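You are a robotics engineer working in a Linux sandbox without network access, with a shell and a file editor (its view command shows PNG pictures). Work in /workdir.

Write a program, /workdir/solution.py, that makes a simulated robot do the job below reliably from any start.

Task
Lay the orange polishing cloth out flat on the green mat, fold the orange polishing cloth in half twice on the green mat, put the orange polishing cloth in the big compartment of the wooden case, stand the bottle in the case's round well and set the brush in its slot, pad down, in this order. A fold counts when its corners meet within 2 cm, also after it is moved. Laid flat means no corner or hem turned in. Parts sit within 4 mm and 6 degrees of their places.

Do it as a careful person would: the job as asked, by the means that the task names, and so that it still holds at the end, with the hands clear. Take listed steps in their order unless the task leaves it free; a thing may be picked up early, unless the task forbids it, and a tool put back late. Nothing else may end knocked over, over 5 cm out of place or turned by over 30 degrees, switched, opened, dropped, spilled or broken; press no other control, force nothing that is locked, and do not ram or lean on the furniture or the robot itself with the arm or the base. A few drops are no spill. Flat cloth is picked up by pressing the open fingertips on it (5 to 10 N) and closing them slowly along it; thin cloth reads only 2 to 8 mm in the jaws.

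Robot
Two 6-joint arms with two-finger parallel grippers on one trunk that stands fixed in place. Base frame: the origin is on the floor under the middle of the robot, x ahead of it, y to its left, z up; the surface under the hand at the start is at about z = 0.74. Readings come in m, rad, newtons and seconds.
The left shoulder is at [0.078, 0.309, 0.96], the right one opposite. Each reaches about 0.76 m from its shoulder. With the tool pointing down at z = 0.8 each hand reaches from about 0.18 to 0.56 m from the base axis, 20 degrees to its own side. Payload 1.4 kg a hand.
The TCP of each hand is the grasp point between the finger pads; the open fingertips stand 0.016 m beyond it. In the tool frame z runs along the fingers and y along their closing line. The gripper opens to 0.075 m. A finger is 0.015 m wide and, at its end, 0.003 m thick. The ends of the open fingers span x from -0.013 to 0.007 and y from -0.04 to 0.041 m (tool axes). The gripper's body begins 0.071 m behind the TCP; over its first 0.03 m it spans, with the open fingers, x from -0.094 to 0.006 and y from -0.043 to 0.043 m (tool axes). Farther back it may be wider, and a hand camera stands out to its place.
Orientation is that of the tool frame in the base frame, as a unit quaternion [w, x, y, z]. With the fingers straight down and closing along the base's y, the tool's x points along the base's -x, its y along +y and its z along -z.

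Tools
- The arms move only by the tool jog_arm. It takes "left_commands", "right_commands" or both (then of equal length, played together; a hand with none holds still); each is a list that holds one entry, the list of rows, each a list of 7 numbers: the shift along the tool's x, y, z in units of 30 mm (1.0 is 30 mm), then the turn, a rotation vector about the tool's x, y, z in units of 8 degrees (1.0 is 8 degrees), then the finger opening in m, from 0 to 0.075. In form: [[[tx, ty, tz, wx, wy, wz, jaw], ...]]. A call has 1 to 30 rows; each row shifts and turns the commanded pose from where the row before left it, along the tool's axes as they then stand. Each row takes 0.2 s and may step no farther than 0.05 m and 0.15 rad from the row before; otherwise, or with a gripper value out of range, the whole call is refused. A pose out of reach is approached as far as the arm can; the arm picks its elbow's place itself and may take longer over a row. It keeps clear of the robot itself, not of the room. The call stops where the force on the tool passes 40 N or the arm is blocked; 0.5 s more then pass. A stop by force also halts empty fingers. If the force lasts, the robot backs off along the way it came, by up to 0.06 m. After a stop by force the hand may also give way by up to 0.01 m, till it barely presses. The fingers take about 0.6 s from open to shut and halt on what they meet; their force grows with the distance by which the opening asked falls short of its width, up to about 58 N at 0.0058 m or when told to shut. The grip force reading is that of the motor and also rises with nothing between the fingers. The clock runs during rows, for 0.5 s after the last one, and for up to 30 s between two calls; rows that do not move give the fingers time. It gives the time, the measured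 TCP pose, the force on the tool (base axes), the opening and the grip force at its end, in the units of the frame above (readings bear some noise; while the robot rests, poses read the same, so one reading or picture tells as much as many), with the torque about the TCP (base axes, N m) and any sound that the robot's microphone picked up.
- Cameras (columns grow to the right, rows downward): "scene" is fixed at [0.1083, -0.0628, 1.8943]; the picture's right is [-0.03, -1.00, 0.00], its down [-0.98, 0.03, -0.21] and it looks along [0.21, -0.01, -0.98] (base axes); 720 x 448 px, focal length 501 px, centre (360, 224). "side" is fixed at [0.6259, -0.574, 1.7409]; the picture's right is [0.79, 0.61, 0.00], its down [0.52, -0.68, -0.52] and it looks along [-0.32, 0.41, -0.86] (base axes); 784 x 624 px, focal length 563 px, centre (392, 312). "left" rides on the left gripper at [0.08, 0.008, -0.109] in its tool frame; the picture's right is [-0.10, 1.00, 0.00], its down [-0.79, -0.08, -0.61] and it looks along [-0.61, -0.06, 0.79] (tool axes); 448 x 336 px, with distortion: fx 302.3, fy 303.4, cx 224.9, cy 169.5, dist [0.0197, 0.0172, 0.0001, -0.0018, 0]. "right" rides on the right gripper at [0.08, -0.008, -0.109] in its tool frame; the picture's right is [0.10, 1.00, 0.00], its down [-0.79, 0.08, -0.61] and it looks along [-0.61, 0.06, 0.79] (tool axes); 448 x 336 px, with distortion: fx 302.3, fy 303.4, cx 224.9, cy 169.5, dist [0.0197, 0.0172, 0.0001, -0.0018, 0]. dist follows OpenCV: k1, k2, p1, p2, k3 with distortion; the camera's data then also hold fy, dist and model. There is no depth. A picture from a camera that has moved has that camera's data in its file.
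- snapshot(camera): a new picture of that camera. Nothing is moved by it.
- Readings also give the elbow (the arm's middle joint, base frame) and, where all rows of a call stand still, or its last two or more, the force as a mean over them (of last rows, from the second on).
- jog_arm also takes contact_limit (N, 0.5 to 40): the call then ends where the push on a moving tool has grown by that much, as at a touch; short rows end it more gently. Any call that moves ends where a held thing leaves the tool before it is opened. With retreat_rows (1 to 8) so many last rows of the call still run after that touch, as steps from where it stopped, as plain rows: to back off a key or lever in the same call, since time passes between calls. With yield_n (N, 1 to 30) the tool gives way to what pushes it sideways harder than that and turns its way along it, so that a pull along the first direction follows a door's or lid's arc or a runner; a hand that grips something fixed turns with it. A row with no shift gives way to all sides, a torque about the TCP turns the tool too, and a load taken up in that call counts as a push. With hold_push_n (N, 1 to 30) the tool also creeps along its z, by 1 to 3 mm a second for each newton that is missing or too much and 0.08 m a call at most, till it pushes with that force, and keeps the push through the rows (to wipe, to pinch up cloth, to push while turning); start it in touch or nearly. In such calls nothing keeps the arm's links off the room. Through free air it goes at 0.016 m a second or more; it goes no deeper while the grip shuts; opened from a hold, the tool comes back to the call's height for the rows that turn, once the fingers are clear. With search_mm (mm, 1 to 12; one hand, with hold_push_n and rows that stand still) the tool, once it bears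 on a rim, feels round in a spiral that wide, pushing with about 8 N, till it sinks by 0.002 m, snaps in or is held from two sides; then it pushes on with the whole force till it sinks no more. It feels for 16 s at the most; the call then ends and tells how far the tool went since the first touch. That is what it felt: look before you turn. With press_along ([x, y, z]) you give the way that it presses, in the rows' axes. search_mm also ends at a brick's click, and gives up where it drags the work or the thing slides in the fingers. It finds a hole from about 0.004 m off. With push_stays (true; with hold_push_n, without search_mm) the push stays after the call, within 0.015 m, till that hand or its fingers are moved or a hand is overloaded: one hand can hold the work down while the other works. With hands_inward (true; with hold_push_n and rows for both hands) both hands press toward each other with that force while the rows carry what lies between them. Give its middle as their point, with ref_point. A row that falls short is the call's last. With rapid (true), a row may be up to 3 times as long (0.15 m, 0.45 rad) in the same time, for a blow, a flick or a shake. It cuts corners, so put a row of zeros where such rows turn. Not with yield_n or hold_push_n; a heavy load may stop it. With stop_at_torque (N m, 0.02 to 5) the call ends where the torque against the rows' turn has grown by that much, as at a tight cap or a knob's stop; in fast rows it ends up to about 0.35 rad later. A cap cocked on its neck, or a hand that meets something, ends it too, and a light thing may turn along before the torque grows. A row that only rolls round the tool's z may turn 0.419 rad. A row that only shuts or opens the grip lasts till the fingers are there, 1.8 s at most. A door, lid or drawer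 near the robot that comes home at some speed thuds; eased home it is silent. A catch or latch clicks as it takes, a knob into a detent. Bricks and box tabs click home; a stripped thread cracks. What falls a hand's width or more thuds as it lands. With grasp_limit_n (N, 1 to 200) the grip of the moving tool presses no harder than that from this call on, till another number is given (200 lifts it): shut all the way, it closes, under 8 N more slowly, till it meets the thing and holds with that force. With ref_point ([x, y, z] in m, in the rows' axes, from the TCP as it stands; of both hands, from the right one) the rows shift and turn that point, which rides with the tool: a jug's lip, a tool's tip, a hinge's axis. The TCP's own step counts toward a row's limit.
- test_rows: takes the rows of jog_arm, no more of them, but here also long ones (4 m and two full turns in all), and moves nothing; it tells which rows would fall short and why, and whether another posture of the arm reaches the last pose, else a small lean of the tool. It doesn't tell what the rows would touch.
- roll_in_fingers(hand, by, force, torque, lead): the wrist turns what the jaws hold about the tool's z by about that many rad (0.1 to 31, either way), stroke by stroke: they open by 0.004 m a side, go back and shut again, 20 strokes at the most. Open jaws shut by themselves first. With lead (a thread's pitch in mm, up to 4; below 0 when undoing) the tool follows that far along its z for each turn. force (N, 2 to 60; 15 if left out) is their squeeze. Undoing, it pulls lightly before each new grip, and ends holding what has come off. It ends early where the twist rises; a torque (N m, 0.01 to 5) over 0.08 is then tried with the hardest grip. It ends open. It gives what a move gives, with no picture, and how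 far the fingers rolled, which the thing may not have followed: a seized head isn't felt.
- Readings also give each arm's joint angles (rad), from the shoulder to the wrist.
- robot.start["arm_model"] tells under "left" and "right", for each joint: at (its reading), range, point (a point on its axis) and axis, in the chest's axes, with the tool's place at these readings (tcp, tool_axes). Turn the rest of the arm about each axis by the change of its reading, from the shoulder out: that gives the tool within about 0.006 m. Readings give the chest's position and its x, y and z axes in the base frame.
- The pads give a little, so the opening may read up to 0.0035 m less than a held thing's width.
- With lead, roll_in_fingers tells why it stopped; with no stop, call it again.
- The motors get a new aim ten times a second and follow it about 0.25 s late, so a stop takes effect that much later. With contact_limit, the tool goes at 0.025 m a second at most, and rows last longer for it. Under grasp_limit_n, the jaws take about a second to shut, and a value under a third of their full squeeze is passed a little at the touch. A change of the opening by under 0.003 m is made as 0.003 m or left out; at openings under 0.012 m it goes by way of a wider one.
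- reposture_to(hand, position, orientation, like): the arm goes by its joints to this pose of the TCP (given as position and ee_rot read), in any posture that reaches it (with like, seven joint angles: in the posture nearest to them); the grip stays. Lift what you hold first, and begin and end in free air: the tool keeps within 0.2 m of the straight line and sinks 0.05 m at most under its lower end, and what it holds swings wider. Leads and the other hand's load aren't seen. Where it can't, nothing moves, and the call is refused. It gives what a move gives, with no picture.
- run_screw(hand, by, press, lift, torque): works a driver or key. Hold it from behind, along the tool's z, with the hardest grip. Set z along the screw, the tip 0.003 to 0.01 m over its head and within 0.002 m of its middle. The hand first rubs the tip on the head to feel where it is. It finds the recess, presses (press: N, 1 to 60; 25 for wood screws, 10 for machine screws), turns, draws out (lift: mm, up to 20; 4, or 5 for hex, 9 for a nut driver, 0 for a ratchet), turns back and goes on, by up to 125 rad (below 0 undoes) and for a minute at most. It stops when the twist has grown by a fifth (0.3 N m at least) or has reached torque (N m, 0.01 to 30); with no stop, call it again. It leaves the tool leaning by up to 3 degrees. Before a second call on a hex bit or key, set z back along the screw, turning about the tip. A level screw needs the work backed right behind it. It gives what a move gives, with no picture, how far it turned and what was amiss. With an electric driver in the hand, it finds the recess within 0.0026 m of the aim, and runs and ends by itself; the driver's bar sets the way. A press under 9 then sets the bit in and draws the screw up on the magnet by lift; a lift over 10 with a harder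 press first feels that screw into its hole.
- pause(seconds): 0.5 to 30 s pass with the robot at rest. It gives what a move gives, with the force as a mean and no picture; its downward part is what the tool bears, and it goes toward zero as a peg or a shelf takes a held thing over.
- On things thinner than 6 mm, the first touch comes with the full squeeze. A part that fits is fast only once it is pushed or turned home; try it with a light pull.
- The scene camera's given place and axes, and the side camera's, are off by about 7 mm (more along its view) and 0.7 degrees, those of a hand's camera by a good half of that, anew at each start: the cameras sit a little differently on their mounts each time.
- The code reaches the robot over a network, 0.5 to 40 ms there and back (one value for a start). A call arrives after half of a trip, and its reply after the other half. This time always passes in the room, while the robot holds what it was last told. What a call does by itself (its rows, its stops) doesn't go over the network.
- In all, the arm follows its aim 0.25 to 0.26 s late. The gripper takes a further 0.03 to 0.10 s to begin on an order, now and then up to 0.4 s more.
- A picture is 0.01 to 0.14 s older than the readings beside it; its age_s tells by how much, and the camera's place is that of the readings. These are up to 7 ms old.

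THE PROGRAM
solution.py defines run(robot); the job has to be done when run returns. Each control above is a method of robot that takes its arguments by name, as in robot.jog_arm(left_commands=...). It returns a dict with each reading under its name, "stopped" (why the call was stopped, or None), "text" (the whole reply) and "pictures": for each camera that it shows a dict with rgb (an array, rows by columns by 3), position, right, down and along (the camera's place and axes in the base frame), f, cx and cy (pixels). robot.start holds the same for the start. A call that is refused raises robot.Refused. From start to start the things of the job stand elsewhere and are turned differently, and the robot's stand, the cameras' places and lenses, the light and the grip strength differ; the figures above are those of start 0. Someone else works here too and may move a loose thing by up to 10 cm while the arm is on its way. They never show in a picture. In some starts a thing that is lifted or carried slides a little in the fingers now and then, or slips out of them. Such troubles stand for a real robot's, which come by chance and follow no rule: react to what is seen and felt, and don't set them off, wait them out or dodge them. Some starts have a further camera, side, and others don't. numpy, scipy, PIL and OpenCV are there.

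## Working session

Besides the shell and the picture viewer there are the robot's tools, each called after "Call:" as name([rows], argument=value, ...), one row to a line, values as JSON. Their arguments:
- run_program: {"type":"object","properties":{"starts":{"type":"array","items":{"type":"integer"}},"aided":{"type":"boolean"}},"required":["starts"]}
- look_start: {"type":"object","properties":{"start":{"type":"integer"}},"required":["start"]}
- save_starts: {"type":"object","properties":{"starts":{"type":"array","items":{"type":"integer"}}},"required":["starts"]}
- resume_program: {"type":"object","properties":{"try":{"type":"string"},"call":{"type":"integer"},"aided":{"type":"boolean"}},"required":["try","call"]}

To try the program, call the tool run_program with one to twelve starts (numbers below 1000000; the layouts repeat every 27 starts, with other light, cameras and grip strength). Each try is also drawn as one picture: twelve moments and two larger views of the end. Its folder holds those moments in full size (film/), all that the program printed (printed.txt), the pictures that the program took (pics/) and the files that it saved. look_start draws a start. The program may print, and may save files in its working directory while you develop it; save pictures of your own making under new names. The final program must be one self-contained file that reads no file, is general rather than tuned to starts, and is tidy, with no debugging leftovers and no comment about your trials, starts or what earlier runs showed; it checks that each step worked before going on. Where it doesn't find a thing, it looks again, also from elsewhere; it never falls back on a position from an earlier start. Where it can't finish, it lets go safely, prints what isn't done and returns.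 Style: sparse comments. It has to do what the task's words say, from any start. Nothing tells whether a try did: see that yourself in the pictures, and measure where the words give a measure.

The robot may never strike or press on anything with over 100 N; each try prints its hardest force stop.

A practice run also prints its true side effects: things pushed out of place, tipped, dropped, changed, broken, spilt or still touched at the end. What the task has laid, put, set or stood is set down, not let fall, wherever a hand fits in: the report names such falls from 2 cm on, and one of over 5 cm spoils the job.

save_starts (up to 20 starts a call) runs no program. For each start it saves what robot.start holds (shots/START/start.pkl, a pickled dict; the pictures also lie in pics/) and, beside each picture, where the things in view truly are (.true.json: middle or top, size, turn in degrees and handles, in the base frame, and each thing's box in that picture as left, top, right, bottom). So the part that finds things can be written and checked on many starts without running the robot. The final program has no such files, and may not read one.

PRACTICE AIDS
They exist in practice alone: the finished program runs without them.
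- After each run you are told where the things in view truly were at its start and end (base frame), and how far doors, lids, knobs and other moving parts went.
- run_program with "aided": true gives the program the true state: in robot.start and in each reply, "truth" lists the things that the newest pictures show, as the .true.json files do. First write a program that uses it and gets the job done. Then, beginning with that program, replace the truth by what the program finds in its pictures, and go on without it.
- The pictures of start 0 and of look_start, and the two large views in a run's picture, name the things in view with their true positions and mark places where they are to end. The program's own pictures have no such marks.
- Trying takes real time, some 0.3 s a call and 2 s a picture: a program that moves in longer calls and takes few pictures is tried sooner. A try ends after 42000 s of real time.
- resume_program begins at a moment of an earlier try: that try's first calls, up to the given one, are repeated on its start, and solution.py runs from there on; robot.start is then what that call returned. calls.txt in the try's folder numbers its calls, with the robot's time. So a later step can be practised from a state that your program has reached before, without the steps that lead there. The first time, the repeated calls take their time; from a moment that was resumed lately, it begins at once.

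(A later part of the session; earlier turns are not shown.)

```bash
cd /workdir && cat src/a_core.py
```

```text
"""Spread, fold and pack the polishing cloth, then stow the bottle and the brush."""
import re
from itertools import chain, product

import cv2
import numpy as np
from scipy import ndimage as ndi
from scipy.spatial import ConvexHull
from scipy.spatial.transform import Rotation

TABLE = 0.74
MAT_HALF = np.array([0.15, 0.18])
OPEN = 0.075
TIP = 0.016
UP = np.array([0.0, 0.0, 1.0])
DOWN = np.diag([-1.0, 1.0, -1.0])


class Failed(Exception):
    pass


class Slipped(Failed):
    pass


# ---------------------------------------------------------------- geometry

def rot(v):
    return cv2.Rodrigues(np.array(v, float))[0]


def rotvec(R):
    return Rotation.from_matrix(R).as_rotvec()


def norm(v):
    return float(np.linalg.norm(v))


def unit(v):
    v = np.asarray(v, float)
    return v / (np.linalg.norm(v, axis=-1, keepdims=True) + 1e-12)


def heading(v):
    return float(np.arctan2(v[1], v[0]))


def way(angle):
    return np.array([np.cos(angle), np.sin(angle)])


def wrap(angle, period=2 * np.pi):
    return (angle + period / 2) % period - period / 2


def at(xy, height=0.0):
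    return np.array([xy[0], xy[1], TABLE + height])


def tool(yaw, tilt=0.0, lean=0.0):
    """Fingers down, closing across `yaw`; tilt swings them towards `yaw`, lean to its left."""
    return rot([0, 0, yaw]) @ rot([lean, 0, 0]) @ rot([0, -tilt, 0]) @ DOWN


def blend(a, b, t):
    return a[0] + (b[0] - a[0]) * t, a[1] @ rot(rotvec(a[1].T @ b[1]) * t)


class View:
    """A picture with the pose of its camera."""

    def __init__(self, pic):
        self.rgb = np.asarray(pic["rgb"])
        self.pos = np.array(pic["position"], float)
        axes = np.array([pic["right"], pic["down"], pic["along"]], float).T
        self.R = Rotation.from_matrix(axes).as_matrix()
        self.K = np.array([[pic["f"], 0, pic["cx"] - 0.5],
                           [0, pic.get("fy", pic["f"]), pic["cy"] - 0.5], [0, 0, 1]], float)
        self.dist = np.array(pic.get("dist", np.zeros(5)), float)
        self.hidden = np.zeros(self.rgb.shape[:2], np.uint8)

    def hide(self, points):
        hull = cv2.convexHull(np.round(self.project(points)).astype(np.int32))
        cv2.fillConvexPoly(self.hidden, hull, 1)
        cv2.polylines(self.hidden, [hull], True, 1, 4)

    def tones(self, pixels):
        tones = chroma(self.rgb, 0.6 * pixels) * np.float32([2, 1.5, 1])
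        return np.where(self.hidden[..., None], np.nan, tones)

    def rays(self, uv):
        uv = np.asarray(uv, float).reshape(-1, 1, 2)
        flat = cv2.undistortPoints(uv, self.K, self.dist).reshape(-1, 2)
        return unit(np.c_[flat, np.ones(len(flat))])

    def hit(self, uv, height=0.0):
        d = self.rays(uv) @ self.R.T
        return self.pos + d * ((TABLE + height - self.pos[2]) / np.minimum(d[:, 2], -1e-3))[:, None]

    def project(self, points):
        c = (np.asarray(points, float) - self.pos) @ self.R
        z = np.maximum(c[..., 2], 1e-3)
        x, y = np.clip(c[..., 0] / z, -3, 3), np.clip(c[..., 1] / z, -3, 3)
        k1, k2, p1, p2, k3 = self.dist
        r2 = np.minimum(x * x + y * y, 1.5)
        gain = 1 + r2 * (k1 + r2 * (k2 + r2 * k3))
        u = x * gain + 2 * p1 * x * y + p2 * (r2 + 2 * x * x)
        v = y * gain + p1 * (r2 + 2 * y * y) + 2 * p2 * x * y
        uv = np.stack([u * self.K[0, 0] + self.K[0, 2], v * self.K[1, 1] + self.K[1, 2]], -1)
        uv[c[..., 2] < 1e-3] = -1e4
        return uv

    def sample(self, image, points, fill=0.0):
        """Values of `image` where these 3-D points (a 2-D array of them) appear."""
        uv = self.project(points).astype(np.float32)
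        return cv2.remap(image.astype(np.float32), uv[..., 0], uv[..., 1], cv2.INTER_LINEAR,
                         borderValue=(fill,) * 4)


class Grid:
    """A square raster on the table: rows run along x, columns along y."""

    def __init__(self, centre, half, step):
        self.step = step
        self.origin = np.array(centre[:2], float) - half
        n = int(round(2 * half / step)) + 1
        self.xy = self.origin + np.stack(np.mgrid[:n, :n], -1) * step

    def points(self, height=0.0):
        return np.dstack([self.xy, np.full(self.xy.shape[:2], TABLE + height)])

    def cell(self, xy):
        return (np.asarray(xy, float)[..., :2] - self.origin) / self.step

    def value(self, image, xy):
        c = self.cell(xy)
        flat = ndi.map_coordinates(image.astype(np.float32), c.reshape(-1, 2).T, order=1)
        return flat.reshape(c.shape[:-1])


# ---------------------------------------------------------------- arms

REST = np.array([0, 0, np.pi / 2, np.pi / 2, np.pi / 2, 0])
LOW = np.array([-2.58, -1.53, 0.50, -1.535, 0.035, -2.059])
HIGH = np.array([2.58, 2.05, 3.05, 1.535, 3.106, 2.059])
WRIST = np.array([-0.044, 0, -0.1663])
FINGERTIPS = np.array([[0.0056, -0.0396, TIP], [0.0056, 0.0396, TIP]])
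FINGER = [np.array([(x, y, z) for z, low, high, thick in part for x in (low, high) for y in (0, thick)]) for part in (
    ((TIP, -0.013, 0.007, 0.004), (-0.005, -0.02, 0.008, 0.008)),
    ((-0.005, -0.02, 0.008, 0.008), (-0.07, -0.04, 0.02, 0.03)))]
SAG = np.radians([0, 0.033, 0.06, 0.22, 0.2, 0])
STIFFNESS = np.array([80, 80, 80, 10, 10, 10])
PLAY = np.radians([0, 0, 0, 0.08, 0.14, 0])
# base shift and tilt, six joint zeros, camera shift and turn
PRIOR = np.array([0.014, 0.012, 0.003, 0.004, 0.014, 0.012, 0.008, 0.01, 0.035, 0.025, 0.06,
                  0.006, 0.004, 0.007, 0.007, 0.005, 0.005])


class Arm:
    """Kinematics of one arm, as read from the motors and as calibrated against the mat."""

    def __init__(self, side, start):
        self.side = side
        self.sign = s = 1 if side == "left" else -1
        self.base = np.array([0.06, 0.3 * s])
        self.pivots = np.array([[0.06, 0, 0.9191], [0.08, 0, 0.96], [0.08, 0, 1.224], [0.325, 0, 1.284],
                                [0.3645, 0, 1.21], [0.325, 0, 1.1747]]) + [0, 0.3 * s, 0]
        self.axes = np.array([[0, 0, -s], [0, 1, 0], [0, 1, 0], [0, 1, 0], [s, 0, 0], [0, 0, s]], float)
        self.rest_tcp = np.array([0.281, 0.3 * s, 1.0437])
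        self.lens = np.array([0.0802, 0.0078, -0.1102] if s > 0 else [0.0792, -0.0067, -0.1089])
        self.lens_axes = rot(np.radians([-28.45, -31.36, 91.71] if s > 0 else [-30.55, -27.72, 81.04]))
        self.error = np.zeros(len(PRIOR))
        self.jaw = OPEN
        self.holding = 0.0
        self.body = 0.0
        self.read(start)
        self.command = self.reading

    def read(self, reply):
        w, x, y, z = reply[self.side + "_ee_rot"]
        self.reading = (np.array(reply[self.side + "_position"], float),
                        Rotation.from_quat([x, y, z, w]).as_matrix())
        self.q = np.array(reply[self.side + "_joint angles"], float)[[0, 1, 3, 4, 5, 6]]
        self.width = reply[self.side + "_grip_width"]
        self.grip = reply[self.side + "_grasp_force"]
        self.force = np.array(reply.get(self.side + "_mean force", reply[self.side + "_wrist_force"]), float)

    def chain(self, q, R=np.eye(3), t=np.zeros(3)):
        pivots, axes = np.zeros((6, 3)), np.zeros((6, 3))
        for i, (o, a) in enumerate(zip(self.pivots, self.axes)):
            pivots[i], axes[i] = R @ o + t, R @ a
            turn = rot(a * (q[i] - REST[i]))
            R, t = R @ turn, t + R @ (o - turn @ o)
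        return (R @ self.rest_tcp + t, R @ DOWN), pivots, axes

    def joints(self, pose):
        """Joint angles for a pose, and how far (rad) they stay inside their ranges."""
        p, R = pose
        w = p + R @ WRIST - [*self.base, 0.96]
        yaw = np.arctan2(w[1], w[0])
        M = rot([0, 0, -yaw]) @ R @ DOWN
        pitch, swing = np.arctan2(M[0, 2], M[2, 2]), np.arcsin(np.clip(-M[1, 2], -1, 1))
        roll = np.arctan2(M[1, 0], M[1, 1])
        r, z = np.hypot(w[0], w[1]) - 0.02 + 0.074 * np.sin(pitch), w[2] + 0.074 * np.cos(pitch)
        upper, fore = 0.264, np.hypot(0.245, 0.06)
        c = (r * r + z * z - upper ** 2 - fore ** 2) / (2 * upper * fore)
        bend = np.arccos(np.clip(c, -1, 1))
        shoulder = np.arctan2(r, z) - np.arctan2(fore * np.sin(bend), upper + fore * np.cos(bend))
        elbow = bend - np.arctan2(0.245, 0.06)
        s = self.sign
        q = np.array([-s * yaw, shoulder, elbow, pitch - shoulder - elbow, s * swing, s * roll]) + REST
        return q, min(((q - LOW) * [1, 1, 0.4, 1, 1, 1]).min(), (HIGH - q).min()) - 10 * max(c - 1, 0)

    def true_chain(self, q):
        (p, R), o, a = self.chain(q)
        wrist = p + R @ WRIST
        masses = np.array([1.2, 1.0, 0.45, 0.4, 0.35, 0.75])
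        centres = np.array([(o[1] + o[2]) / 2, (o[2] + o[3]) / 2, o[3], (o[3] + wrist) / 2, wrist,
                            p + R @ [-0.035, 0, -0.09]])
        load = np.zeros(6)
        for i, first in ((1, 0), (2, 1), (3, 3), (4, 4)):
            arm = masses[first:] @ (centres[first:] - o[i])
            load[i] = 9.81 * (a[i, 1] * arm[0] - a[i, 0] * arm[1])
        e = self.error
        tilt = rot([e[3], e[4], 0])
        q = q + e[5:11] + SAG * load + PLAY * np.tanh(load / 0.1)
        return self.chain(q, tilt, e[:3] + self.pivots[0] - tilt @ self.pivots[0])

    def true(self, pose):
        """Where the tool really is when the motors read `pose`."""
        q = self.joints(pose)[0]
        (p0, R0), (p1, R1) = self.chain(q)[0], self.true_chain(q)[0]
        return p1 + pose[0] - p0, R1 @ rot(rotvec(R0.T @ pose[1]))

    def nominal(self, pose):
        guess = pose
        for _ in range(3):
            p, R = self.true(guess)
            guess = guess[0] + pose[0] - p, rot(rotvec(pose[1] @ R.T @ guess[1]))
        return guess

    def margin(self, pose):
        rough = self.joints(pose)[1]
        return self.joints(self.nominal(pose))[1] if -0.3 < rough < 0.35 else rough

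    @property
    def pose(self):
        return self.true(self.reading)

    @property
    def aim(self):
        return self.true(self.command)

    def pressing(self, pose, newtons, point=(0, 0, TIP)):
        """The command under which this point of the tool at `pose` bears straight down with this force."""
        q = self.joints(self.nominal(pose))[0]
        (p, R), o, a = self.chain(q)
        return self.chain(q - newtons * np.cross(a, p + R @ point - o)[:, 2] / STIFFNESS)[0]

    def bearing(self, xy):
        return heading(np.asarray(xy)[:2] - self.base)

    def camera(self, pose):
        e = self.error
        return pose[0] + pose[1] @ (self.lens + e[11:14]), pose[1] @ self.lens_axes @ rot(e[14:])

    def place(self, view):
        """Gives a hand picture the true pose of its camera."""
        if not hasattr(view, "reading"):
            R = view.R @ self.lens_axes.T
            view.reading = (view.pos - R @ self.lens, R)
        view.tool = self.true(view.reading)
        view.pos, view.R = self.camera(view.tool)
        return view

    def calibrate(self, views, mat):
        edges = [(v, v.rays(uv)) for v in views for uv in [mat_edge(v)] if len(uv) > 10]
        tips = find_fingertips(views)
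        if len(edges) < 4:
            return False
        loose = np.linalg.inv(np.diag(np.repeat([0.0004, 0.0012], 3) ** 2))
        for k in range(12):
            H, g = np.diag(1 / PRIOR ** 2), -self.error / PRIOR ** 2
            misses = []
            for view, rays in edges:
                self.place(view)
                r, J = mat.misfit(view.pos, view.R, rays)
                misses.append(np.abs(r))
                _, o, a = self.true_chain(self.joints(view.reading)[0])
                o, a = np.vstack([o[0], o[0], o]), np.vstack([np.eye(3)[:2], a])
                T = np.zeros((6, len(PRIOR)))
                T[:3, :3], T[:3, 3:11], T[3:, 3:11] = np.eye(3), np.cross(a, view.pos - o).T, a.T
                T[:3, 11:14], T[3:, 14:] = view.tool[1], view.R
                Jw = J / (1.44 * (1 + (r / max(1.0, 30 * 0.5 ** k)) ** 2))[:, None]
                keep = T.T @ loose @ np.linalg.inv(loose + J.T @ Jw)
                H += keep @ J.T @ Jw @ T
                g -= keep @ Jw.T @ r
            for tip, ray in zip(FINGERTIPS, tips):
                axes = self.lens_axes @ rot(self.error[14:])
                c = axes.T @ (tip - self.lens - self.error[11:14])
                P = np.array([[1, 0, -c[0] / c[2]], [0, 1, -c[1] / c[2]]]) / c[2] / 0.0018
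                J = np.zeros((2, len(PRIOR)))
                J[:, 11:14], J[:, 14:] = -P @ axes.T, P @ np.cross(np.eye(3), c)
                r = (c[:2] / c[2] - ray[:2] / ray[2]) / 0.0018
                w = 1 / (1 + (norm(r) / max(4.0, 100 * 0.5 ** k)) ** 2)
                H += w * J.T @ J
                g -= w * J.T @ r
            self.error = self.error + np.linalg.solve(H, g)
        for view in views:
            self.place(view)
        self.fit = np.median(np.concatenate(misses))
        return self.fit < 0.8


def find_fingertips(views):
    light = np.median([v.rgb.astype(np.float32).sum(2) for v in views], 0)
    found = []
    for left in (90, 250):
        patch = light[85:190, left:left + 110]
        dark = cv2.resize(patch, None, fx=4, fy=4) < np.percentile(patch, [3, 60]).mean()
        v, u = np.nonzero(largest(dark))
        top = v < v.min() + 6
        found.append([(u[top].mean() + 0.5) / 4 - 0.5 + left, v.min() / 4 + 84.5])
    return views[0].rays(found)


def largest(mask):
    labels, count = ndi.label(mask)
    return labels == np.argmax(np.bincount(labels[mask])) if count else mask


# ---------------------------------------------------------------- the mat

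def greenness(rgb, blur=0.8):
    im = cv2.GaussianBlur(rgb.astype(np.float32), (0, 0), blur)
    light = im.sum(2) + 10
    green = (im[..., 1] - im[..., 0]) / light
    return green, light, (green > 0.03) & (im[..., 1] > im[..., 2]) & (light > 120)


def chroma(rgb, blur=0.7):
    """Redness, yellowness and brightness, all as logarithms."""
    log = np.log(cv2.GaussianBlur(rgb.astype(np.float32), (0, 0), blur) + 4)
    return np.dstack([log[..., 0] - log[..., 1], log[..., 1] - log[..., 2], log[..., 0]])


def mat_edge(view):
    """Sub-pixel points where the mat meets the bare table."""
    green, light, mask = greenness(view.rgb)
    mask = cv2.morphologyEx(mask.astype(np.uint8), cv2.MORPH_OPEN, np.ones((3, 3), np.uint8))
    steps = np.arange(-5, 5.01, 0.5)
    found = [np.zeros((0, 2))]
    for c in cv2.findContours(mask, cv2.RETR_EXTERNAL, cv2.CHAIN_APPROX_NONE)[0]:
        if cv2.contourArea(c) < 300:
            continue
        c = c[:, 0].astype(float)
        t = unit(np.roll(c, -4, 0) - np.roll(c, 4, 0))
        out = np.c_[-t[:, 1], t[:, 0]]
        P = c[:, None] + out[:, None] * steps[:, None]
        G, L = (ndi.map_coordinates(a, [P[..., 1], P[..., 0]], order=1) for a in (green, light))
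        good = (G[:, 0] > 0.05) & (G[:, -1] < -0.04) & (G[:, -1] > -0.19) & (L.min(1) > 0.65 * L[:, 0])
        D = G * L
        f = (D - D[:, -1:]) / (D[:, :1] - D[:, -1:] + 1e-6)
        i, n = np.maximum(np.argmax(f < 0.5, 1), 1), np.arange(len(c))
        k = steps[i - 1] + 0.5 * (f[n, i - 1] - 0.5) / (f[n, i - 1] - f[n, i] + 1e-6)
        found.append((c + out * k[:, None])[good][::3])
    return np.vstack(found)


class Mat:
    """The mat is the common reference of all cameras and both arms."""

    def __init__(self, centre, yaw):
        self.centre, self.yaw = np.array(centre, float), yaw
        self.R = rot([0, 0, yaw])

    def point(self, x, y):
        return self.centre + self.R[:2, :2] @ [x, y]

    def local(self, xy):
        return (np.asarray(xy)[..., :2] - self.centre) @ self.R[:2, :2]

    def misfit(self, pos, R, rays):
        """Miss of each ray from the nearest edge, in pixels, and its slope by a twist of the camera."""
        d = rays @ R.T
        P = pos + d * ((TABLE - pos[2]) / np.minimum(d[:, 2], -1e-3))[:, None]
        local = self.local(P)
        over = np.abs(local) - MAT_HALF
        axis, n = np.argmax(over, 1), np.arange(len(P))
        out, along = self.R.T[axis] * np.sign(local[n, axis])[:, None], self.R.T[1 - axis]
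        m = np.cross(P - out * over[n, axis][:, None] - pos, along)
        far = np.linalg.norm(m, axis=1, keepdims=True)
        scale = 302 * np.sign((m * out).sum(1))[:, None]
        return (m * d * scale / far).sum(1), np.c_[np.cross(d, along), np.cross(d, m)] * scale / far

    def table_colour(self, views):
        grid = Grid(self.centre, 0.3, 0.004)
        over = (np.abs(self.local(grid.xy)) - MAT_HALF).max(-1)
        ring = (over > 0.015) & (over < 0.08) & (self.local(grid.xy)[..., 0] > -0.1)
        seen = np.vstack([v.sample(chroma(v.rgb), grid.points(), np.nan)[ring] for v in views])
        seen = seen[np.isfinite(seen[:, 0])]
        return np.median(seen[(seen[:, 0] > 0.08) & (seen[:, 0] < 0.42) & (seen[:, 2] > 4.3)], 0)

    def align(self, view):
        """Corrects the pose of a fixed camera."""
        rays = view.rays(mat_edge(view))
        if len(rays) < 30:
            return
        pos, R, x = view.pos, view.R, np.zeros(6)
        sigma = np.repeat([0.012, 0.012], 3)
        for k in range(10):
            r, J = self.misfit(pos + x[:3], rot(x[3:]) @ R, rays)
            Jw = J / (0.3 * (1 + (r / max(0.4, 10 * 0.5 ** k)) ** 2))[:, None]
            x -= np.linalg.solve(J.T @ Jw + np.diag(1 / sigma ** 2), Jw.T @ r + x / sigma ** 2)
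        view.pos, view.R = pos + x[:3], rot(x[3:]) @ R


def find_mat(views):
    fits = []
    for view in views:
        grid = Grid([0.5, 0.0], 0.6, 0.004)
        seen = largest(ndi.binary_opening(view.sample(greenness(view.rgb)[2], grid.points()) > 0.5))
        if seen.sum() * grid.step ** 2 < 0.5 * 4 * MAT_HALF.prod():
            continue
        centre, size, angle = cv2.minAreaRect(grid.xy[seen].astype(np.float32))
        if np.abs(np.sort(size) - 2 * MAT_HALF).max() < 0.025:
            yaw = np.radians(angle) + (np.pi / 2 if size[0] > size[1] else 0)
            fits.append([*centre, wrap(yaw, np.pi)])
    if fits:
        x, y, yaw = np.mean(fits, 0)
        return Mat([x, y], yaw)
    return None


# ---------------------------------------------------------------- motion

class Rig:
    """Both arms and all cameras, in the frame that the mat defines."""

    def __init__(self, robot):
        self.robot = robot
        self.left, self.right = self.arms = [Arm(side, robot.start) for side in ("left", "right")]
        self.fixed = {name: None for name in ("scene", "side") if name in robot.start["pictures"]}
        self.mat = self.case = None
        self.wood = {}
        self.obstacles = []

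    def other(self, arm):
        return self.left if arm is self.right else self.right

    def send(self, plan, **options):
        """Plays lists of (nominal pose, jaw); returns whether all of it was carried out."""
        steps = [{arm: own[min(i, len(own) - 1)] for arm, own in plan.items()}
                 for i in range(max(len(own) for own in plan.values()))]
        resumed = 0
        while steps:
            rows, reached = {arm: [] for arm in plan}, []
            done = 0
            while done < len(steps) and len(reached) < 30:
                parts = 1
                for arm, ((p, R), _) in steps[done].items():
                    p0, R0 = arm.command
                    parts = max(parts, np.ceil(max(norm(p - p0) / 0.048, norm(rotvec(R0.T @ R)) / 0.145)))
                for arm, (pose, arm.jaw) in steps[done].items():
                    (p0, R0), (p, R) = arm.command, blend(arm.command, pose, 1 / parts)
                    row = np.r_[R0.T @ (p - p0) / 0.03, np.degrees(rotvec(R0.T @ R)) / 8]
                    rows[arm].append([*np.where(np.abs(row) < 1e-6, 0, row).tolist(), float(arm.jaw)])
                    arm.command = p, R
                reached.append(done)
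                done += parts == 1
            reply = self.robot.jog_arm(**{arm.side + "_commands": [rows[arm]] for arm in plan}, **options)
            self.text = reply["text"]  # DEV
            short = bool(reply["stopped"]) or "out of reach" in reply["text"]
            for arm in self.arms:
                arm.read(reply)
                if arm in plan and short:
                    arm.command = arm.reading
            for arm in self.arms:
                if arm.holding and arm.width < arm.holding:
                    arm.holding = 0.0
                    raise Slipped("the %s hand lost its hold" % arm.side)
            if short:
                row = re.search(r"row (\d+)", str(reply["stopped"]))
                resumed += 1
                if "left the tool" not in str(reply["stopped"]) or resumed > 3:
                    return False
                done = reached[min(int(row.group(1)) if row else 1, len(reached)) - 1]
            steps = steps[done:]
        return True

    def move(self, goals, speed=0.2, jaw=None, rest=0, **options):
        """Takes each arm through its list of true poses, all in step, on straight lines."""
        goals = {arm: [poses] if isinstance(poses, tuple) else poses for arm, poses in goals.items()}
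        plan = {arm: [] for arm in goals}
        last = {arm: arm.aim for arm in goals}
        for i in range(max(len(poses) for poses in goals.values())):
            ends = {arm: poses[min(i, len(poses) - 1)] for arm, poses in goals.items()}
            count = max(max(norm(ends[a][0] - last[a][0]) / (0.2 * min(speed, 0.21)),
                            norm(rotvec(last[a][1].T @ ends[a][1])) / min(0.125, speed)) for a in goals)
            count = max(1, int(np.ceil(count)))
            for arm in goals:
                width = arm.jaw if jaw is None else jaw
                plan[arm] += [(arm.nominal(blend(last[arm], ends[arm], (k + 1) / count)), width)
                              for k in range(count)]
            last = ends
        for steps in plan.values():
            steps += steps[-1:] * rest
        return self.send(plan, **options)

    def swing(self, goals, jaw=None, rest=1):
        """Like move, but through free air by the joints, so that no pose on the way is out of reach."""
        spans = {arm: (arm.joints(arm.command)[0], arm.joints(arm.nominal(pose))[0]) for arm, pose in goals.items()}
        count = 1
        for arm, (q0, q1) in spans.items():
            poses = [arm.chain(q0 + (q1 - q0) * t)[0] for t in np.linspace(0, 1, 9)]
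            for (p0, R0), (p1, R1) in zip(poses, poses[1:]):
                count = max(count, int(np.ceil(8 * max(norm(p1 - p0) / 0.045, norm(rotvec(R0.T @ R1)) / 0.14))))
        plan = {}
        for arm, (q0, q1) in spans.items():
            q1 = np.clip(q1, LOW + 0.02, HIGH - 0.02)
            plan[arm] = [(arm.chain(q0 + (q1 - q0) * min(k + 1, count) / count)[0], arm.jaw if jaw is None else jaw)
                         for k in range(count + rest)]
        return self.send(plan)

    def grip(self, arms, jaw, rows=1, **options):
        return self.send({arm: [(arm.command, arm.jaw + (jaw - arm.jaw) * (k + 1) / rows) for k in range(rows)]
                          for arm in arms}, **options)

    def look(self, camera):
        name = camera.side if isinstance(camera, Arm) else camera
        view = View(self.robot.snapshot(camera=name)["pictures"][name])
        view.wood = self.wood.get(name)
        if isinstance(camera, Arm):
            camera.place(view)
            for side, part in product((1, -1), FINGER):
                view.hide(view.tool[0] + ((part + [0, camera.width / 2, 0]) * [1, side, 1]) @ view.tool[1].T)
        elif self.fixed[name] is not None:
            view.pos, view.R = self.fixed[name]
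        return view

    def overview(self):
        return [self.look(name) for name in self.fixed]

    def home(self, arm):
        return np.array([0.27, 0.42 * arm.sign, 0.98]), tool(0.45 * arm.sign, 0.1)

    def park(self, *arms):
        self.swing({arm: self.home(arm) for arm in arms or self.arms})

    def survey_poses(self, arm, count):
        """Well spread poses from which the hand camera sees the edges of the mat."""
        options = []
        for yaw, tilt, lean, far in product(np.linspace(-1.2, 1.2, 9), np.linspace(-0.4, 0.5, 6),
                                            (-0.35, 0, 0.35), (0.33, 0.40, 0.47)):
            R = tool(arm.bearing(self.mat.centre) + yaw, tilt, lean)
            sight = R @ unit([-0.4, 0, 0.9])
            p = at(self.mat.centre) - far * sight - R @ arm.lens
            q, margin = arm.joints((p, R))
            if margin > 0.1 and sight[2] < -0.6 and p[2] > 0.9 and p[0] > 0.24 and p[1] * arm.sign > -0.14:
                options.append((q * [2, 1.5, 1.5, 1, 1.5, 0.7], (p, R)))
        chosen = [min(options, key=lambda o: o[0][5])]
        while len(chosen) < count:
            chosen.append(max(options, key=lambda o: min(norm(o[0] - c[0]) for c in chosen)))
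        return [pose for _, pose in sorted(chosen, key=lambda o: o[0][5])]

    def calibrate(self):
        self.park()
        views = self.overview()
        self.mat = find_mat(views)
        for name, view in zip(self.fixed, views):
            self.mat.align(view)
            self.fixed[name] = view.pos, view.R
            self.wood[name] = self.mat.table_colour([view])
        for arm in self.arms:
            views = []
            for count in (8, 13):
                for pose in self.survey_poses(arm, count):
                    self.swing({arm: pose})
                    views.append(self.look(arm))
                if arm.calibrate(views, self.mat):
                    break
            else:
                raise Failed("the %s hand's camera does not agree with the mat" % arm.side)
            self.wood[arm.side] = self.mat.table_colour(views)
            self.park(arm)
```

```bash
cd /workdir && cat src/b_hands.py src/c_see.py
```

```text
# ---------------------------------------------------------------- fingertips on the table

POINT = np.array([0.005, 0, TIP])
HULL = np.array([[0.115, 0.03, -0.085], [0.115, -0.03, -0.085], [-0.094, 0.043, -0.071],
                 [-0.094, -0.043, -0.071], [0.006, 0.043, -0.071], [0.006, -0.043, -0.071]])
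BALLS = np.array([[-0.01, 0, -0.035, 0.028], [-0.045, 0, -0.1, 0.055], [-0.045, 0, -0.165, 0.067],
                  [-0.05, 0, -0.23, 0.065], [0.085, 0, -0.11, 0.035]])
ROLL = 1.8
GAP = 0.046


def tipped(xy, height, R):
    """The pose that puts the fingertips at this place."""
    return at(xy, height) - R @ POINT, R


def tip(arm):
    p, R = arm.pose
    return p + R @ POINT - at([0, 0])


def facing(R):
    """The yaw of an orientation, whatever its lean."""
    axis = np.cross(R[:, 2], -UP)
    upright = rot(unit(axis) * np.arctan2(norm(axis), -R[2, 2])) @ R
    return heading(-upright[:, 0])


def clear(rig, pose):
    """Whether the gripper's body and camera keep off the table, the things on it and the trunk."""
    p, R = pose
    hull = p + HULL @ R.T - at([0, 0])
    floor = np.zeros(len(hull))
    for centre, half, top in rig.obstacles:
        floor = np.where((np.abs(hull[:, :2] - centre) < half + 0.02).all(1), np.maximum(floor, top), floor)
    wrist = p + R @ WRIST
    return (hull[:, 2] - floor).min() > 0.008 and (wrist[0] > 0.22 or wrist[2] > 1.03)


def apart(poses):
    """The gap between the two hands."""
    sets = []
    for arm, (p, R) in poses.items():
        pivots = arm.chain(arm.joints((p, R))[0])[1]
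        sets.append((np.vstack([p + BALLS[:, :3] @ R.T, pivots[3], (pivots[2] + pivots[3]) / 2]),
                     np.r_[BALLS[:, 3], 0.053, 0.045]))
    (a, ra), (b, rb) = sets
    return (np.linalg.norm(a[:, None] - b, axis=2) - ra[:, None] - rb).min()


def rollable(arm, xy, yaw):
    return arm.bearing(xy) + np.clip(wrap(yaw - arm.bearing(xy)), -ROLL, ROLL)


def reach(rig, arm, xy, height, yaw, least=0.0):
    """Fingertips at this place, leaning outward by `least` or as much more as is needed."""
    out = arm.bearing(xy)
    axis = np.array([np.sin(out), -np.cos(out), 0])
    upright, best = tool(rollable(arm, xy, yaw)), None
    for tilt in np.r_[np.arange(least, 1.45, 0.04), np.arange(least - 0.04, -0.6, -0.04)]:
        pose = tipped(xy, height, rot(tilt * axis) @ upright)
        margin = arm.margin(pose) if clear(rig, pose) else -9
        if margin > 0.12:
            return pose
        if best is None or margin > best[0]:
            best = margin, pose
    return best[1]


def carry(rig, paths, speed=0.2, least=0.3, **options):
    """Takes fingertips through waypoints (x, y, height, yaw)."""
    last = {arm: np.r_[arm.aim[0] + arm.aim[1] @ POINT - at([0, 0]), facing(arm.aim[1])] for arm in paths}
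    tilt = {arm: np.arccos(min(1, -arm.aim[1][2, 2])) for arm in paths}
    goals = {arm: [] for arm in paths}
    for i in range(max(len(path) for path in paths.values())):
        ends = {arm: np.array(path[min(i, len(path) - 1)], float) for arm, path in paths.items()}
        for arm in paths:
            for w in (last[arm], ends[arm]):
                w[3] = rollable(arm, w, w[3])
        count = max(max(norm(ends[a][:3] - last[a][:3]) / (0.2 * speed), abs(ends[a][3] - last[a][3]) / 0.11)
                    for a in paths)
        count = max(1, int(np.ceil(count)))
        for arm, k in product(paths, range(count)):
            w = last[arm] + (ends[arm] - last[arm]) * (k + 1) / count
            tilt[arm] += np.clip(least - tilt[arm], -0.07, 0.07)
            goals[arm].append(reach(rig, arm, w[:2], w[2], w[3], tilt[arm]))
        last = ends
    return rig.move(goals, speed=0.21, **options)


def pinch_tool(rig, arm, xy, ridge, slack=0.7, least=0.0, beside=None):
    """An orientation that sets both fingertips down, about `ridge` running between them, or None."""
    out, other = arm.bearing(xy), rig.other(arm)
    options = product((0, np.pi), np.linspace(-slack, slack, 2 * int(slack / 0.1) + 1), np.arange(least, 0.66, 0.05))
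    options = sorted(options, key=lambda o: 2 * abs(o[1]) + 1.2 * o[2] + 0.3 * abs(wrap(ridge + o[0] + o[1] - out)))
    for margin, (flip, turn, tilt) in product((0.1, 0.04), options):
        yaw = ridge + flip + turn
        if abs(wrap(yaw - out)) < ROLL:
            R = tool(yaw, tilt * np.sign(np.cos(yaw - out)))
            low = tipped(xy, 0, R)
            if (arm.margin(low) > margin and arm.margin(tipped(xy, 0.03, R)) > margin - 0.02 and clear(rig, low)
                    and apart({arm: low, other: beside or other.aim}) > 0.015):
                return R
    return None


def hover(rig, places, gap, height=0.07):
    """Holds each hand over its place so that its camera has the place in sight."""
    poses = {}
    for arm, (xy, R) in places.items():
        sight = R @ unit([-0.36, 0, 1])
        p = at(xy) - R @ arm.lens
        poses[arm] = p + sight * (TABLE + height - (p + R @ POINT)[2]) / sight[2], R
        if arm.margin(poses[arm]) < 0.02 or not clear(rig, poses[arm]):
            poses[arm] = reach(rig, arm, xy, height, facing(R), np.arccos(min(1, -R[2, 2])))
    return rig.swing(poses, jaw=gap)


def pinch(rig, places, gap=GAP, push=6.0, floor=0.0, rows=4):
    """Each arm presses its open fingertips on the cloth at its (xy, orientation) and shuts them."""
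    down = {arm: [tipped(xy, floor + h, R) for h in (0.03, 0.008)] for arm, (xy, R) in places.items()}
    if not rig.move(down, speed=0.12, jaw=gap):
        return False
    rig.send({arm: [(arm.pressing(tipped(xy, floor, R), f), gap) for f in np.linspace(0, push, 4)]
              for arm, (xy, R) in places.items()})
    rig.grip(list(places), 0, rows)
    rig.move({arm: tipped(xy, floor + 0.015, R) for arm, (xy, R) in places.items()}, speed=0.1)
    for arm in places:
        arm.holding = 0.0007 if arm.width > 0.0007 else 0.0
    return all(arm.holding for arm in places)


def let_go(rig, arms, gap=0.025):
    for arm in arms:
        arm.holding = 0.0
    rig.grip(arms, gap)
    carry(rig, {arm: [[*tip(arm)[:2], max(tip(arm)[2], 0.09), facing(arm.aim[1])]] for arm in arms}, speed=0.15)


def iron(rig, places, gap=GAP + 0.004, shift=(0, 0), push=2.5):
    """Undoes a pinch: the fingertips bear lightly on the cloth and spread it as they open."""
    rig.move({arm: tipped(xy, 0.006, R) for arm, (xy, R) in places.items()}, speed=0.1)
    for arm in places:
        arm.holding = 0.0
    rig.send({arm: [(arm.pressing(tipped(xy + t * np.array(shift), 0, R), push), t * gap)
                    for t in (0, 0, 0.25, 0.5, 0.75, 1, 1)] for arm, (xy, R) in places.items()})
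    rig.move({arm: [tipped(xy + shift, h, R) for h in (0.01, 0.04)] for arm, (xy, R) in places.items()}, speed=0.12)


def stroke(rig, strokes):
    """Each arm sets its shut fingertips on the cloth and drags it along its (from, to, force)."""
    tools = {}
    for arm, (start, end, _) in strokes.items():
        far = max(start, end, key=lambda xy: norm(xy - arm.base))
        yaw = arm.bearing(far) - 1.5 * arm.sign * (norm(far - arm.base) > 0.57)
        tools[arm] = reach(rig, arm, far, 0.01, yaw, 0.3)[1]
    rig.swing({arm: reach(rig, arm, strokes[arm][0], 0.06, facing(R), np.arccos(-R[2, 2]))
               for arm, R in tools.items()}, jaw=0)
    rig.move({arm: [tipped(strokes[arm][0], h, R) for h in (0.03, 0.006)] for arm, R in tools.items()}, speed=0.12)
    count = 1 + int(max(norm(end - start) for start, end, _ in strokes.values()) / 0.01)
    shares = np.r_[0, 0, np.arange(1, count + 1) / count, 1]
    rig.send({arm: [(arm.pressing(tipped(start + (end - start) * t, 0, tools[arm]), push), 0) for t in shares]
              for arm, (start, end, push) in strokes.items()})
    rig.move({arm: [tipped(strokes[arm][1], h, R) for h in (0.01, 0.03)] for arm, R in tools.items()}, speed=0.12)
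    rig.park()


# ---------------------------------------------------------------- seeing the cloth

SIDE = 0.25


def grow(mask, size):
    return cv2.dilate(mask.astype(np.uint8), np.ones((size, size), np.uint8)) > 0


def cloth_pixels(view):
    """Masks of the cloth and of the bare table or mat; everything else hides the table."""
    red, yellow, light = np.moveaxis(chroma(view.rgb) - view.wood, -1, 0)
    cloth = (red > 0.09 + 0.3 * np.maximum(yellow, 0)) & (light > -1.2)
    mat = red < -0.42
    border = grow(cloth, 5) & grow(mat, 5)
    cloth |= border & (red > -0.1) & (yellow > -0.25) & ~grow(~cloth & ~border & (np.abs(red) < 0.1), 3)
    bare = (mat | border | (np.abs(red - 0.3 * yellow) < 0.1) & (yellow > -0.17)) & ~cloth
    return cloth, bare


class Corner:
    """A bend of the outline, with straight lines fitted to both its sides."""

    def __init__(self, shape, index):
        ring, step = shape.ring, shape.spacing
        self.index = index
        self.sides, self.lengths, lines, rough, known = [], [], [], [], []
        for sense in (1, -1):
            run = (index + sense * np.arange(int(0.27 / step))) % len(ring)
            near = slice(int(0.007 / step), int(0.034 / step))
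            mean, along = fit_line(ring[run[near]])
            lines.append((mean, along))
            rough.append(np.std(cross(along, ring[run[near]] - mean)))
            known.append(shape.sure[run[:near.stop]].mean())
            length = 0.034
            while length < 0.26 and shape.sure[run[int(length / step)]]:
                points = ring[run[near.start:int((length + 0.008) / step)]]
                mean, along = fit_line(points)
                if np.abs(cross(along, points - mean)).max() > 0.002 + 0.015 * length:
                    break
                length += 0.008
            self.sides.append(lines[-1][1])
            self.lengths.append(length)
        (p, u), (q, v) = lines
        self.angle = np.arccos(np.clip(u @ v, -1, 1))
        self.xy = p + u * cross(q - p, v) / cross(u, v) if abs(cross(u, v)) > 0.3 else ring[index]
        self.inward = unit(u + v)
        self.blunt = np.linalg.norm(ring - self.xy, axis=1).min()
        self.rough, self.known = max(rough), min(known)
        self.cost = ((self.angle - np.pi / 2) / 0.17) ** 2 + (self.blunt / (0.001 + shape.grain)) ** 2
        self.cost += (self.rough / 0.0007) ** 2 + 10 * (1 - self.known) + sum(0.03 / n for n in self.lengths)


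def cross(a, b):
    return a[..., 0] * b[..., 1] - a[..., 1] * b[..., 0]


def fit_line(points):
    mean = points.mean(0)
    along = np.linalg.svd(points - mean, full_matrices=False)[2][0]
    return mean, along * np.sign(along @ (points[-1] - points[0]) + 1e-12)


class Shape:
    """The cloth's outline on the table, as these views show it."""

    def __init__(self, views, grid, hidden=(), height=0.001):
        self.grid, points = grid, grid.points(height)
        seen, free = [], []
        for view in views:
            cloth, bare = cloth_pixels(view)
            seen.append(view.sample(cv2.GaussianBlur(cloth.astype(np.float32), (0, 0), 0.6), points))
            free.append(view.sample(cv2.GaussianBlur(bare.astype(np.float32), (0, 0), 0.6), points))
        self.grain = min(norm(v.pos - points[len(points) // 2, len(points) // 2]) / v.K[0, 0] for v in views)
        self.bare = np.max(free, 0) > 0.5
        mask = (np.max(seen, 0) > 0.5) & ~self.bare
        for centre, half, _ in hidden:
            mask &= (np.abs(grid.xy - centre) > half).any(-1)
        self.mask = ndi.binary_fill_holes(largest(ndi.binary_opening(mask, iterations=1)))
        self.area = self.mask.sum() * grid.step ** 2
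        self.corners = []
        if self.area < 0.001:
            return
        self.centre = grid.xy[self.mask].mean(0)
        ring = cv2.findContours(self.mask.astype(np.uint8), cv2.RETR_EXTERNAL, cv2.CHAIN_APPROX_NONE)[0][0][:, 0, ::-1]
        ring = ndi.gaussian_filter1d(grid.origin + ring * grid.step, 1.0, axis=0, mode="wrap")
        run = np.r_[0, np.cumsum(np.linalg.norm(np.roll(ring, -1, 0) - ring, axis=1))]
        self.spacing = 0.001
        even = np.arange(0, run[-1], self.spacing)
        ring = np.stack([np.interp(even, run, np.r_[c, c[0]]) for c in ring.T], 1)
        self.ring = ring = ring if cross(ring, np.roll(ring, -1, 0)).sum() > 0 else ring[::-1]
        along = unit(np.roll(ring, -8, 0) - np.roll(ring, 8, 0))
        self.inward = np.c_[-along[:, 1], along[:, 0]]
        self.sure = grid.value(self.bare, ring - self.inward * (0.002 + 1.5 * self.grain)) > 0.5
        ahead, behind = unit(np.roll(ring, -18, 0) - ring), unit(ring - np.roll(ring, 18, 0))
        bend = np.arctan2(cross(behind, ahead), (behind * ahead).sum(1))
        peaks = np.nonzero((bend > 0.6) & (bend == ndi.maximum_filter1d(bend, 25, mode="wrap")))[0]
        self.corners = sorted((Corner(self, i) for i in peaks), key=lambda c: c.cost)

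    def box(self):
        """The four outermost points, by their signs along x and y, and how far the outline strays from their sides."""
        yaw = wrap(np.radians(cv2.minAreaRect(self.ring.astype(np.float32))[2]), np.pi / 2)
        keys = (1, 1), (-1, 1), (-1, -1), (1, -1)
        points = np.array([self.ring[np.argmax(self.ring @ way(yaw + heading(key)))] for key in keys])
        outside = cross(self.ring[:, None] - points, unit(np.roll(points, -1, 0) - points)).max(1)
        return dict(zip(keys, points)), np.abs(outside).max()

    def misfit(self, size):
        """The pose of the rectangle of this size that fits best, and the outline's greatest distance from it."""
        centre, half = self.centre, np.array(size) / 2
        yaw = wrap(np.radians(cv2.minAreaRect(self.ring.astype(np.float32))[2]), np.pi / 2)
        for _ in range(4):
            axes = rot([0, 0, yaw])[:2, :2]
            local = (self.ring - centre) @ axes
            over = np.abs(local) - half
            out = axes.T[np.argmax(over, 1)] * np.sign(local[np.arange(len(local)), np.argmax(over, 1)])[:, None]
            step = np.linalg.lstsq(np.c_[out, cross(self.ring - centre, out)], over.max(1), rcond=None)[0]
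            centre, yaw = centre + step[:2], yaw + step[2]
        blunt = [np.linalg.norm(local - half * key, axis=1).min() - self.grain for key in product((-1, 1), repeat=2)]
        return centre, yaw, max(np.abs(over.max(1)).max(), *blunt)
```

```bash
cd /workdir && cat src/d_spread.py
```

```text
# ---------------------------------------------------------------- spreading the cloth

HEM = 0.008
ONE_LAYER = 0.0025


def survey(rig):
    views = rig.overview()
    shape = Shape(views, Grid(rig.mat.point(0, -0.1), 0.48, 0.0015), rig.obstacles)
    keep(rig, 'survey', views)  # DEV
    return shape


def lane(rig):
    """Where across the mat both arms work best."""
    return np.clip(-rig.mat.centre[1], -0.035, 0.035)


def inside(xy, inward, closing, gap):
    """The spot nearest to a corner at which both open fingertips stand on the cloth."""
    sides = [way(heading(inward) + turn) for turn in (-np.pi / 4, np.pi / 4)]
    return xy + sum(u * (HEM + 0.003 * abs(cross(u, closing)) + gap / 2 * abs(u @ closing)) for u in sides)


def closer(rig, arm, xy, inward):
    """The corner near `xy` as the hand's camera shows it, or None if there is no cloth there."""
    view = rig.look(arm)
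    close = Shape([view], Grid(xy, 0.09, 0.0007), rig.obstacles)
    keep(rig, 'close', [view], xy=xy, corner=True)  # DEV
    if close.area < 0.001 or np.linalg.norm(close.ring - xy, axis=1).min() > 0.02:
        return None
    for c in close.corners:
        if norm(c.xy - xy) < 0.015 and c.known > 0.5 and c.blunt < 0.01:
            return c.xy, c.inward
    return close.ring[np.argmin(np.linalg.norm(close.ring - xy, axis=1))], inward


def take(rig, corners, gap=GAP, slack=0.7, single=False):
    """Each arm pinches its corner (xy, inward, turn), the ridge being turned from the corner's middle line."""
    depth = dict.fromkeys(corners, 0.0)

    def places(arms):
        found = {}
        for arm in arms:
            xy, inward, turn = corners[arm]
            xy, ridge = xy + depth[arm] * inward, heading(inward) + turn
            R = pinch_tool(rig, arm, inside(xy, inward, way(ridge + np.pi / 2), gap), ridge, slack,
                           0.3 * (len(corners) - 1))
            if R is None:
                print('   no tool', arm.side, mm(xy - rig.mat.centre))  # DEV
                return None
            found[arm] = inside(xy, inward, R[:2, 1], gap), R
            arm.body = wrap(heading(inward) - facing(R))
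        return found

    corners = dict(corners)
    for attempt in range(3):
        arms = [arm for arm in corners if not arm.holding]
        plan = places(arms)
        if plan is None or not hover(rig, {arm: ((xy + corners[arm][0]) / 2, R) for arm, (xy, R) in plan.items()}, gap):
            return False
        for arm in arms:
            seen = closer(rig, arm, *corners[arm][:2])
            if seen is None:
                print('   not there')  # DEV
                return False
            corners[arm] = (*seen, corners[arm][2])
        plan = places(arms)
        if plan is None:
            return False
        pinch(rig, plan, gap)
        for arm in arms: d = np.linalg.norm(_data[-1]['own'][:, :2] - corners[arm][0], axis=1); print('   take', arm.side, mm(corners[arm][0] - rig.mat.centre), 'c%d miss %d' % (d.argmin(), 1000 * d.min()), 'body %.1f tilt %.2f gap %d' % (arm.body, np.arccos(-plan[arm][1][2, 2]), gap * 1000), 'w %d' % (arm.width * 1e4))  # DEV
        again = [arm for arm in arms if not arm.holding or single and attempt < 2 and arm.width > ONE_LAYER]
        if not again:
            return True
        gap += 0.01 * any(not arm.holding for arm in again)
        for arm in again:
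            depth[arm] += 0.02 * bool(arm.holding)
        let_go(rig, again, gap)
    return False


def release(rig, arms):
    let_go(rig, arms)
    rig.park(*arms)


def trail(rig, arm, length=0.33):
    """Lets the cloth hang from one hand and draws it out on the table, its tail towards the other arm."""
    mat, s = rig.mat, arm.sign
    start = mat.point(-0.10, -0.12 * s + (s < 0) * 0.04)
    start[1] = np.clip(start[1], -0.16, 0.06)
    along = unit([0.42, 0.9 * s])
    yaw = heading(-along) - arm.body
    here = tip(arm)
    carry(rig, {arm: [[*(here[:2] + start) / 2, length - 0.05, yaw], [*start, length + 0.02, yaw]]}, rest=2)
    carry(rig, {arm: [[*(start + along * 0.13), length - 0.08, yaw],
                      [*(start + along * (length + 0.04)), 0.035 + 0.015 * s, yaw]]}, speed=0.15, least=0.45)


def sweep(rig, span, path, inward, across=None, **options):
    """Takes both hands abreast through waypoints (x on the mat, height)."""
    across = lane(rig) if across is None else across
    carry(rig, {arm: [[*rig.mat.point(x, across + arm.sign * span / 2), height, -arm.sign * inward - arm.body]
                      for x, height in path] for arm in rig.arms}, **options)


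def between(rig):
    return norm((tip(rig.left) - tip(rig.right))[:2])


def draw(rig, span, inward, start, end, height):
    """Lets the cloth hang between both hands and draws it down on the mat."""
    sweep(rig, min(between(rig), span), [(0.0, 0.22)], inward, least=0.4)
    sweep(rig, span, [(start, 0.225)], inward, least=0.4, rest=2)
    say(rig, '  hang %.3f of %.3f' % (between(rig), span))  # DEV
    sweep(rig, span, [(start + 0.4 * (end - start), 0.165), (end, height)], inward, speed=0.15, least=0.4)


def lay_away(rig, inward):
    draw(rig, between(rig) + 0.012, inward, -0.16, 0.085, 0.015)


def lay_flat(rig, span):
    """Draws the cloth towards the robot; the hands touch down moving back, or the near hem would turn under."""
    draw(rig, span, np.pi / 4, min(0.18, 0.71 - rig.mat.centre[0]), -0.081, 0.027)
    sweep(rig, span, [(-0.076, 0.012), (-0.059, 0.006)], np.pi / 4, speed=0.08, least=0.4)
    places = {arm: (tip(arm)[:2], pinch_tool(rig, arm, tip(arm)[:2], facing(arm.aim[1]), 0.3, 0.3)) for arm in rig.arms}
    if all(R is not None for _, R in places.values()):
        iron(rig, places, shift=rig.mat.R[:2, :2] @ [-0.044, 0])


def first_hold(rig, shape, tried):
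    for c, arm in product(shape.corners, (rig.right, rig.left)):
        fresh = all(norm(c.xy - xy) > 0.015 for xy in tried)
        if fresh and c.known > 0.5 and pinch_tool(rig, arm, c.xy + 0.03 * c.inward, heading(c.inward)) is not None:
            tried.append(c.xy)
            return take(rig, {arm: (c.xy, c.inward, 0)}, 0.04)
    tried.clear()
    return False


def open_out(rig, holder):
    """From any hold to the farthest corner, from there to a neighbouring one; then lays the cloth down by these two.
    Returns whether its near edge is the one that was dragged, and so the clean one."""
    trail(rig, holder)
    free, shape, grip = rig.other(holder), survey(rig), tip(holder)[:2]
    far = np.linalg.norm(shape.ring - grip, axis=1)
    say(rig, 'trail %s far %.3f' % (holder.side, far.max()))  # DEV
    tails = [(c.xy, c.inward) for c in shape.corners if norm(c.xy - grip) > far.max() - 0.03]
    xy, inward = tails[0] if tails else (shape.ring[np.argmax(far)], shape.inward[np.argmax(far)])
    if not take(rig, {free: (xy, inward, 0)}, 0.036):
        return False
    lay_away(rig, np.pi / 2)
    release(rig, [holder])
    holder, free = free, holder
    shape, grip = survey(rig), tip(holder)[:2]
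    say(rig, 'folded')  # DEV
    print('   corners', [(mm(c.xy - rig.mat.centre), mm(norm(c.xy - grip)), round(float(c.cost), 1), round(float(max(u @ unit(grip - c.xy) for u in c.sides)), 2), 'T' if np.linalg.norm(own(rig)[:, :2] - c.xy, axis=1).min() < 0.01 else '') for c in shape.corners[:3]])  # DEV
    near = [c for c in shape.corners if 0.14 < norm(c.xy - grip) < 0.26 and c.xy[0] < grip[0] - 0.07]
    if not near:
        return False
    c = near[0]
    edge = max(c.sides, key=lambda u: u @ (grip - c.xy))
    clean = norm(c.xy - grip) > 0.185 and c.cost < 12 and edge @ unit(grip - c.xy) > 0.93
    if not take(rig, {free: (c.xy, c.inward, np.pi / 4 * np.sign(cross(c.inward, grip - c.xy)))}, single=True):
        return False
    clean = clean and max(arm.width for arm in rig.arms) < ONE_LAYER
    print('   clean', clean, mm(between(rig)))  # DEV
    if clean:
        lay_flat(rig, min(between(rig) + 0.025, 0.228))
    else:
        lay_away(rig, np.pi / 4)
    release(rig, rig.arms)
    return not clean


def stretch(rig, shape):
    """Drags the corners, two opposite ones at a time, to where those of the flat cloth belong."""
    centre = np.array([-0.008, lane(rig)])
    done, misfits = None, []
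    for _ in range(4):
        misfits.append(shape.misfit((SIDE, SIDE))[2])
        corners, _ = shape.box()
        moves = {key: rig.mat.point(*(centre + np.array(key) * (SIDE / 2 + 0.002))) - xy for key, xy in corners.items()}
        say(rig, '  stretch misfit %d moves %d' % (1000 * misfits[-1], 1000 * max(map(norm, moves.values()))))  # DEV
        if is_flat(rig, shape) or len(misfits) > 2 and misfits[-1] > 0.5 * misfits[-3]:
            break
        k = -done if done else max((1, -1), key=lambda k: max(moves[-k, 1] @ [-k, 1], moves[k, -1] @ [k, -1]))
        stroke(rig, {arm: (corners[key] - 0.014 * np.array(key), corners[key] - 0.014 * np.array(key) + moves[key], 3.0)
                     for arm, key in ((rig.left, (-k, 1)), (rig.right, (k, -1)))})
        shape, done = survey(rig), k
    return shape


def is_flat(rig, shape):
    centre, yaw, misfit = shape.misfit((SIDE, SIDE))
    return (misfit < 0.0065 and abs(yaw - rig.mat.yaw) < 0.12 and abs(rig.mat.local(centre)[1] - lane(rig)) < 0.02
            and (np.abs(rig.mat.local(shape.ring)) < MAT_HALF).all())


def relay(rig, shape, dragged):
    """Takes a half spread cloth by its near edge and lays it anew; turned over if that edge is in doubt."""
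    corners, _ = shape.box()
    near, depth = corners[-1, 1] - corners[-1, -1], min(norm(corners[1, s] - corners[-1, s]) for s in (1, -1))
    clean = norm(near) > 0.22 and (dragged or depth > 0.24) and all(
        any(norm(c.xy - corners[-1, s]) < 0.012 and c.cost < 12 for c in shape.corners) for s in (1, -1))
    say(rig, 'relay clean %s' % clean)  # DEV
    holds = {arm: (corners[-1, arm.sign], way(heading(near) - np.pi / 2 - arm.sign * np.pi / 4), -arm.sign * np.pi / 4)
             for arm in rig.arms}
    taken = take(rig, holds, slack=0.4)
    clean = clean and max(arm.width for arm in rig.arms) < ONE_LAYER
    if taken and clean:
        lay_flat(rig, min(between(rig) + 0.02, 0.238))
    elif taken:
        lay_away(rig, np.pi / 4)
    release(rig, rig.arms)
    return taken and not clean


def spread(rig):
    tried, relays, dragged = [], 0, False
    for _ in range(40):
        try:
            holder = next((arm for arm in rig.arms if arm.holding), None)
            if holder:
                release(rig, [rig.other(holder)])
                relays, dragged = 0, open_out(rig, holder)
                continue
            rig.park()
            shape = survey(rig)
            say(rig, 'free area %.2f stray %d' % (shape.area / SIDE ** 2, 1000 * shape.box()[1]))  # DEV
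            if shape.area > 0.8 * SIDE ** 2 and shape.box()[1] < 0.012 and not dragged:
                shape = stretch(rig, shape)
            if is_flat(rig, shape):
                return shape
            if shape.area > 0.6 * SIDE ** 2 and relays < 4:
                relays, dragged = relays + 1, relay(rig, shape, dragged)
            else:
                first_hold(rig, shape, tried)
        except Slipped as slip:
            print(slip)  # DEV
            dragged = False
    raise Failed("the cloth would not lie flat")
```

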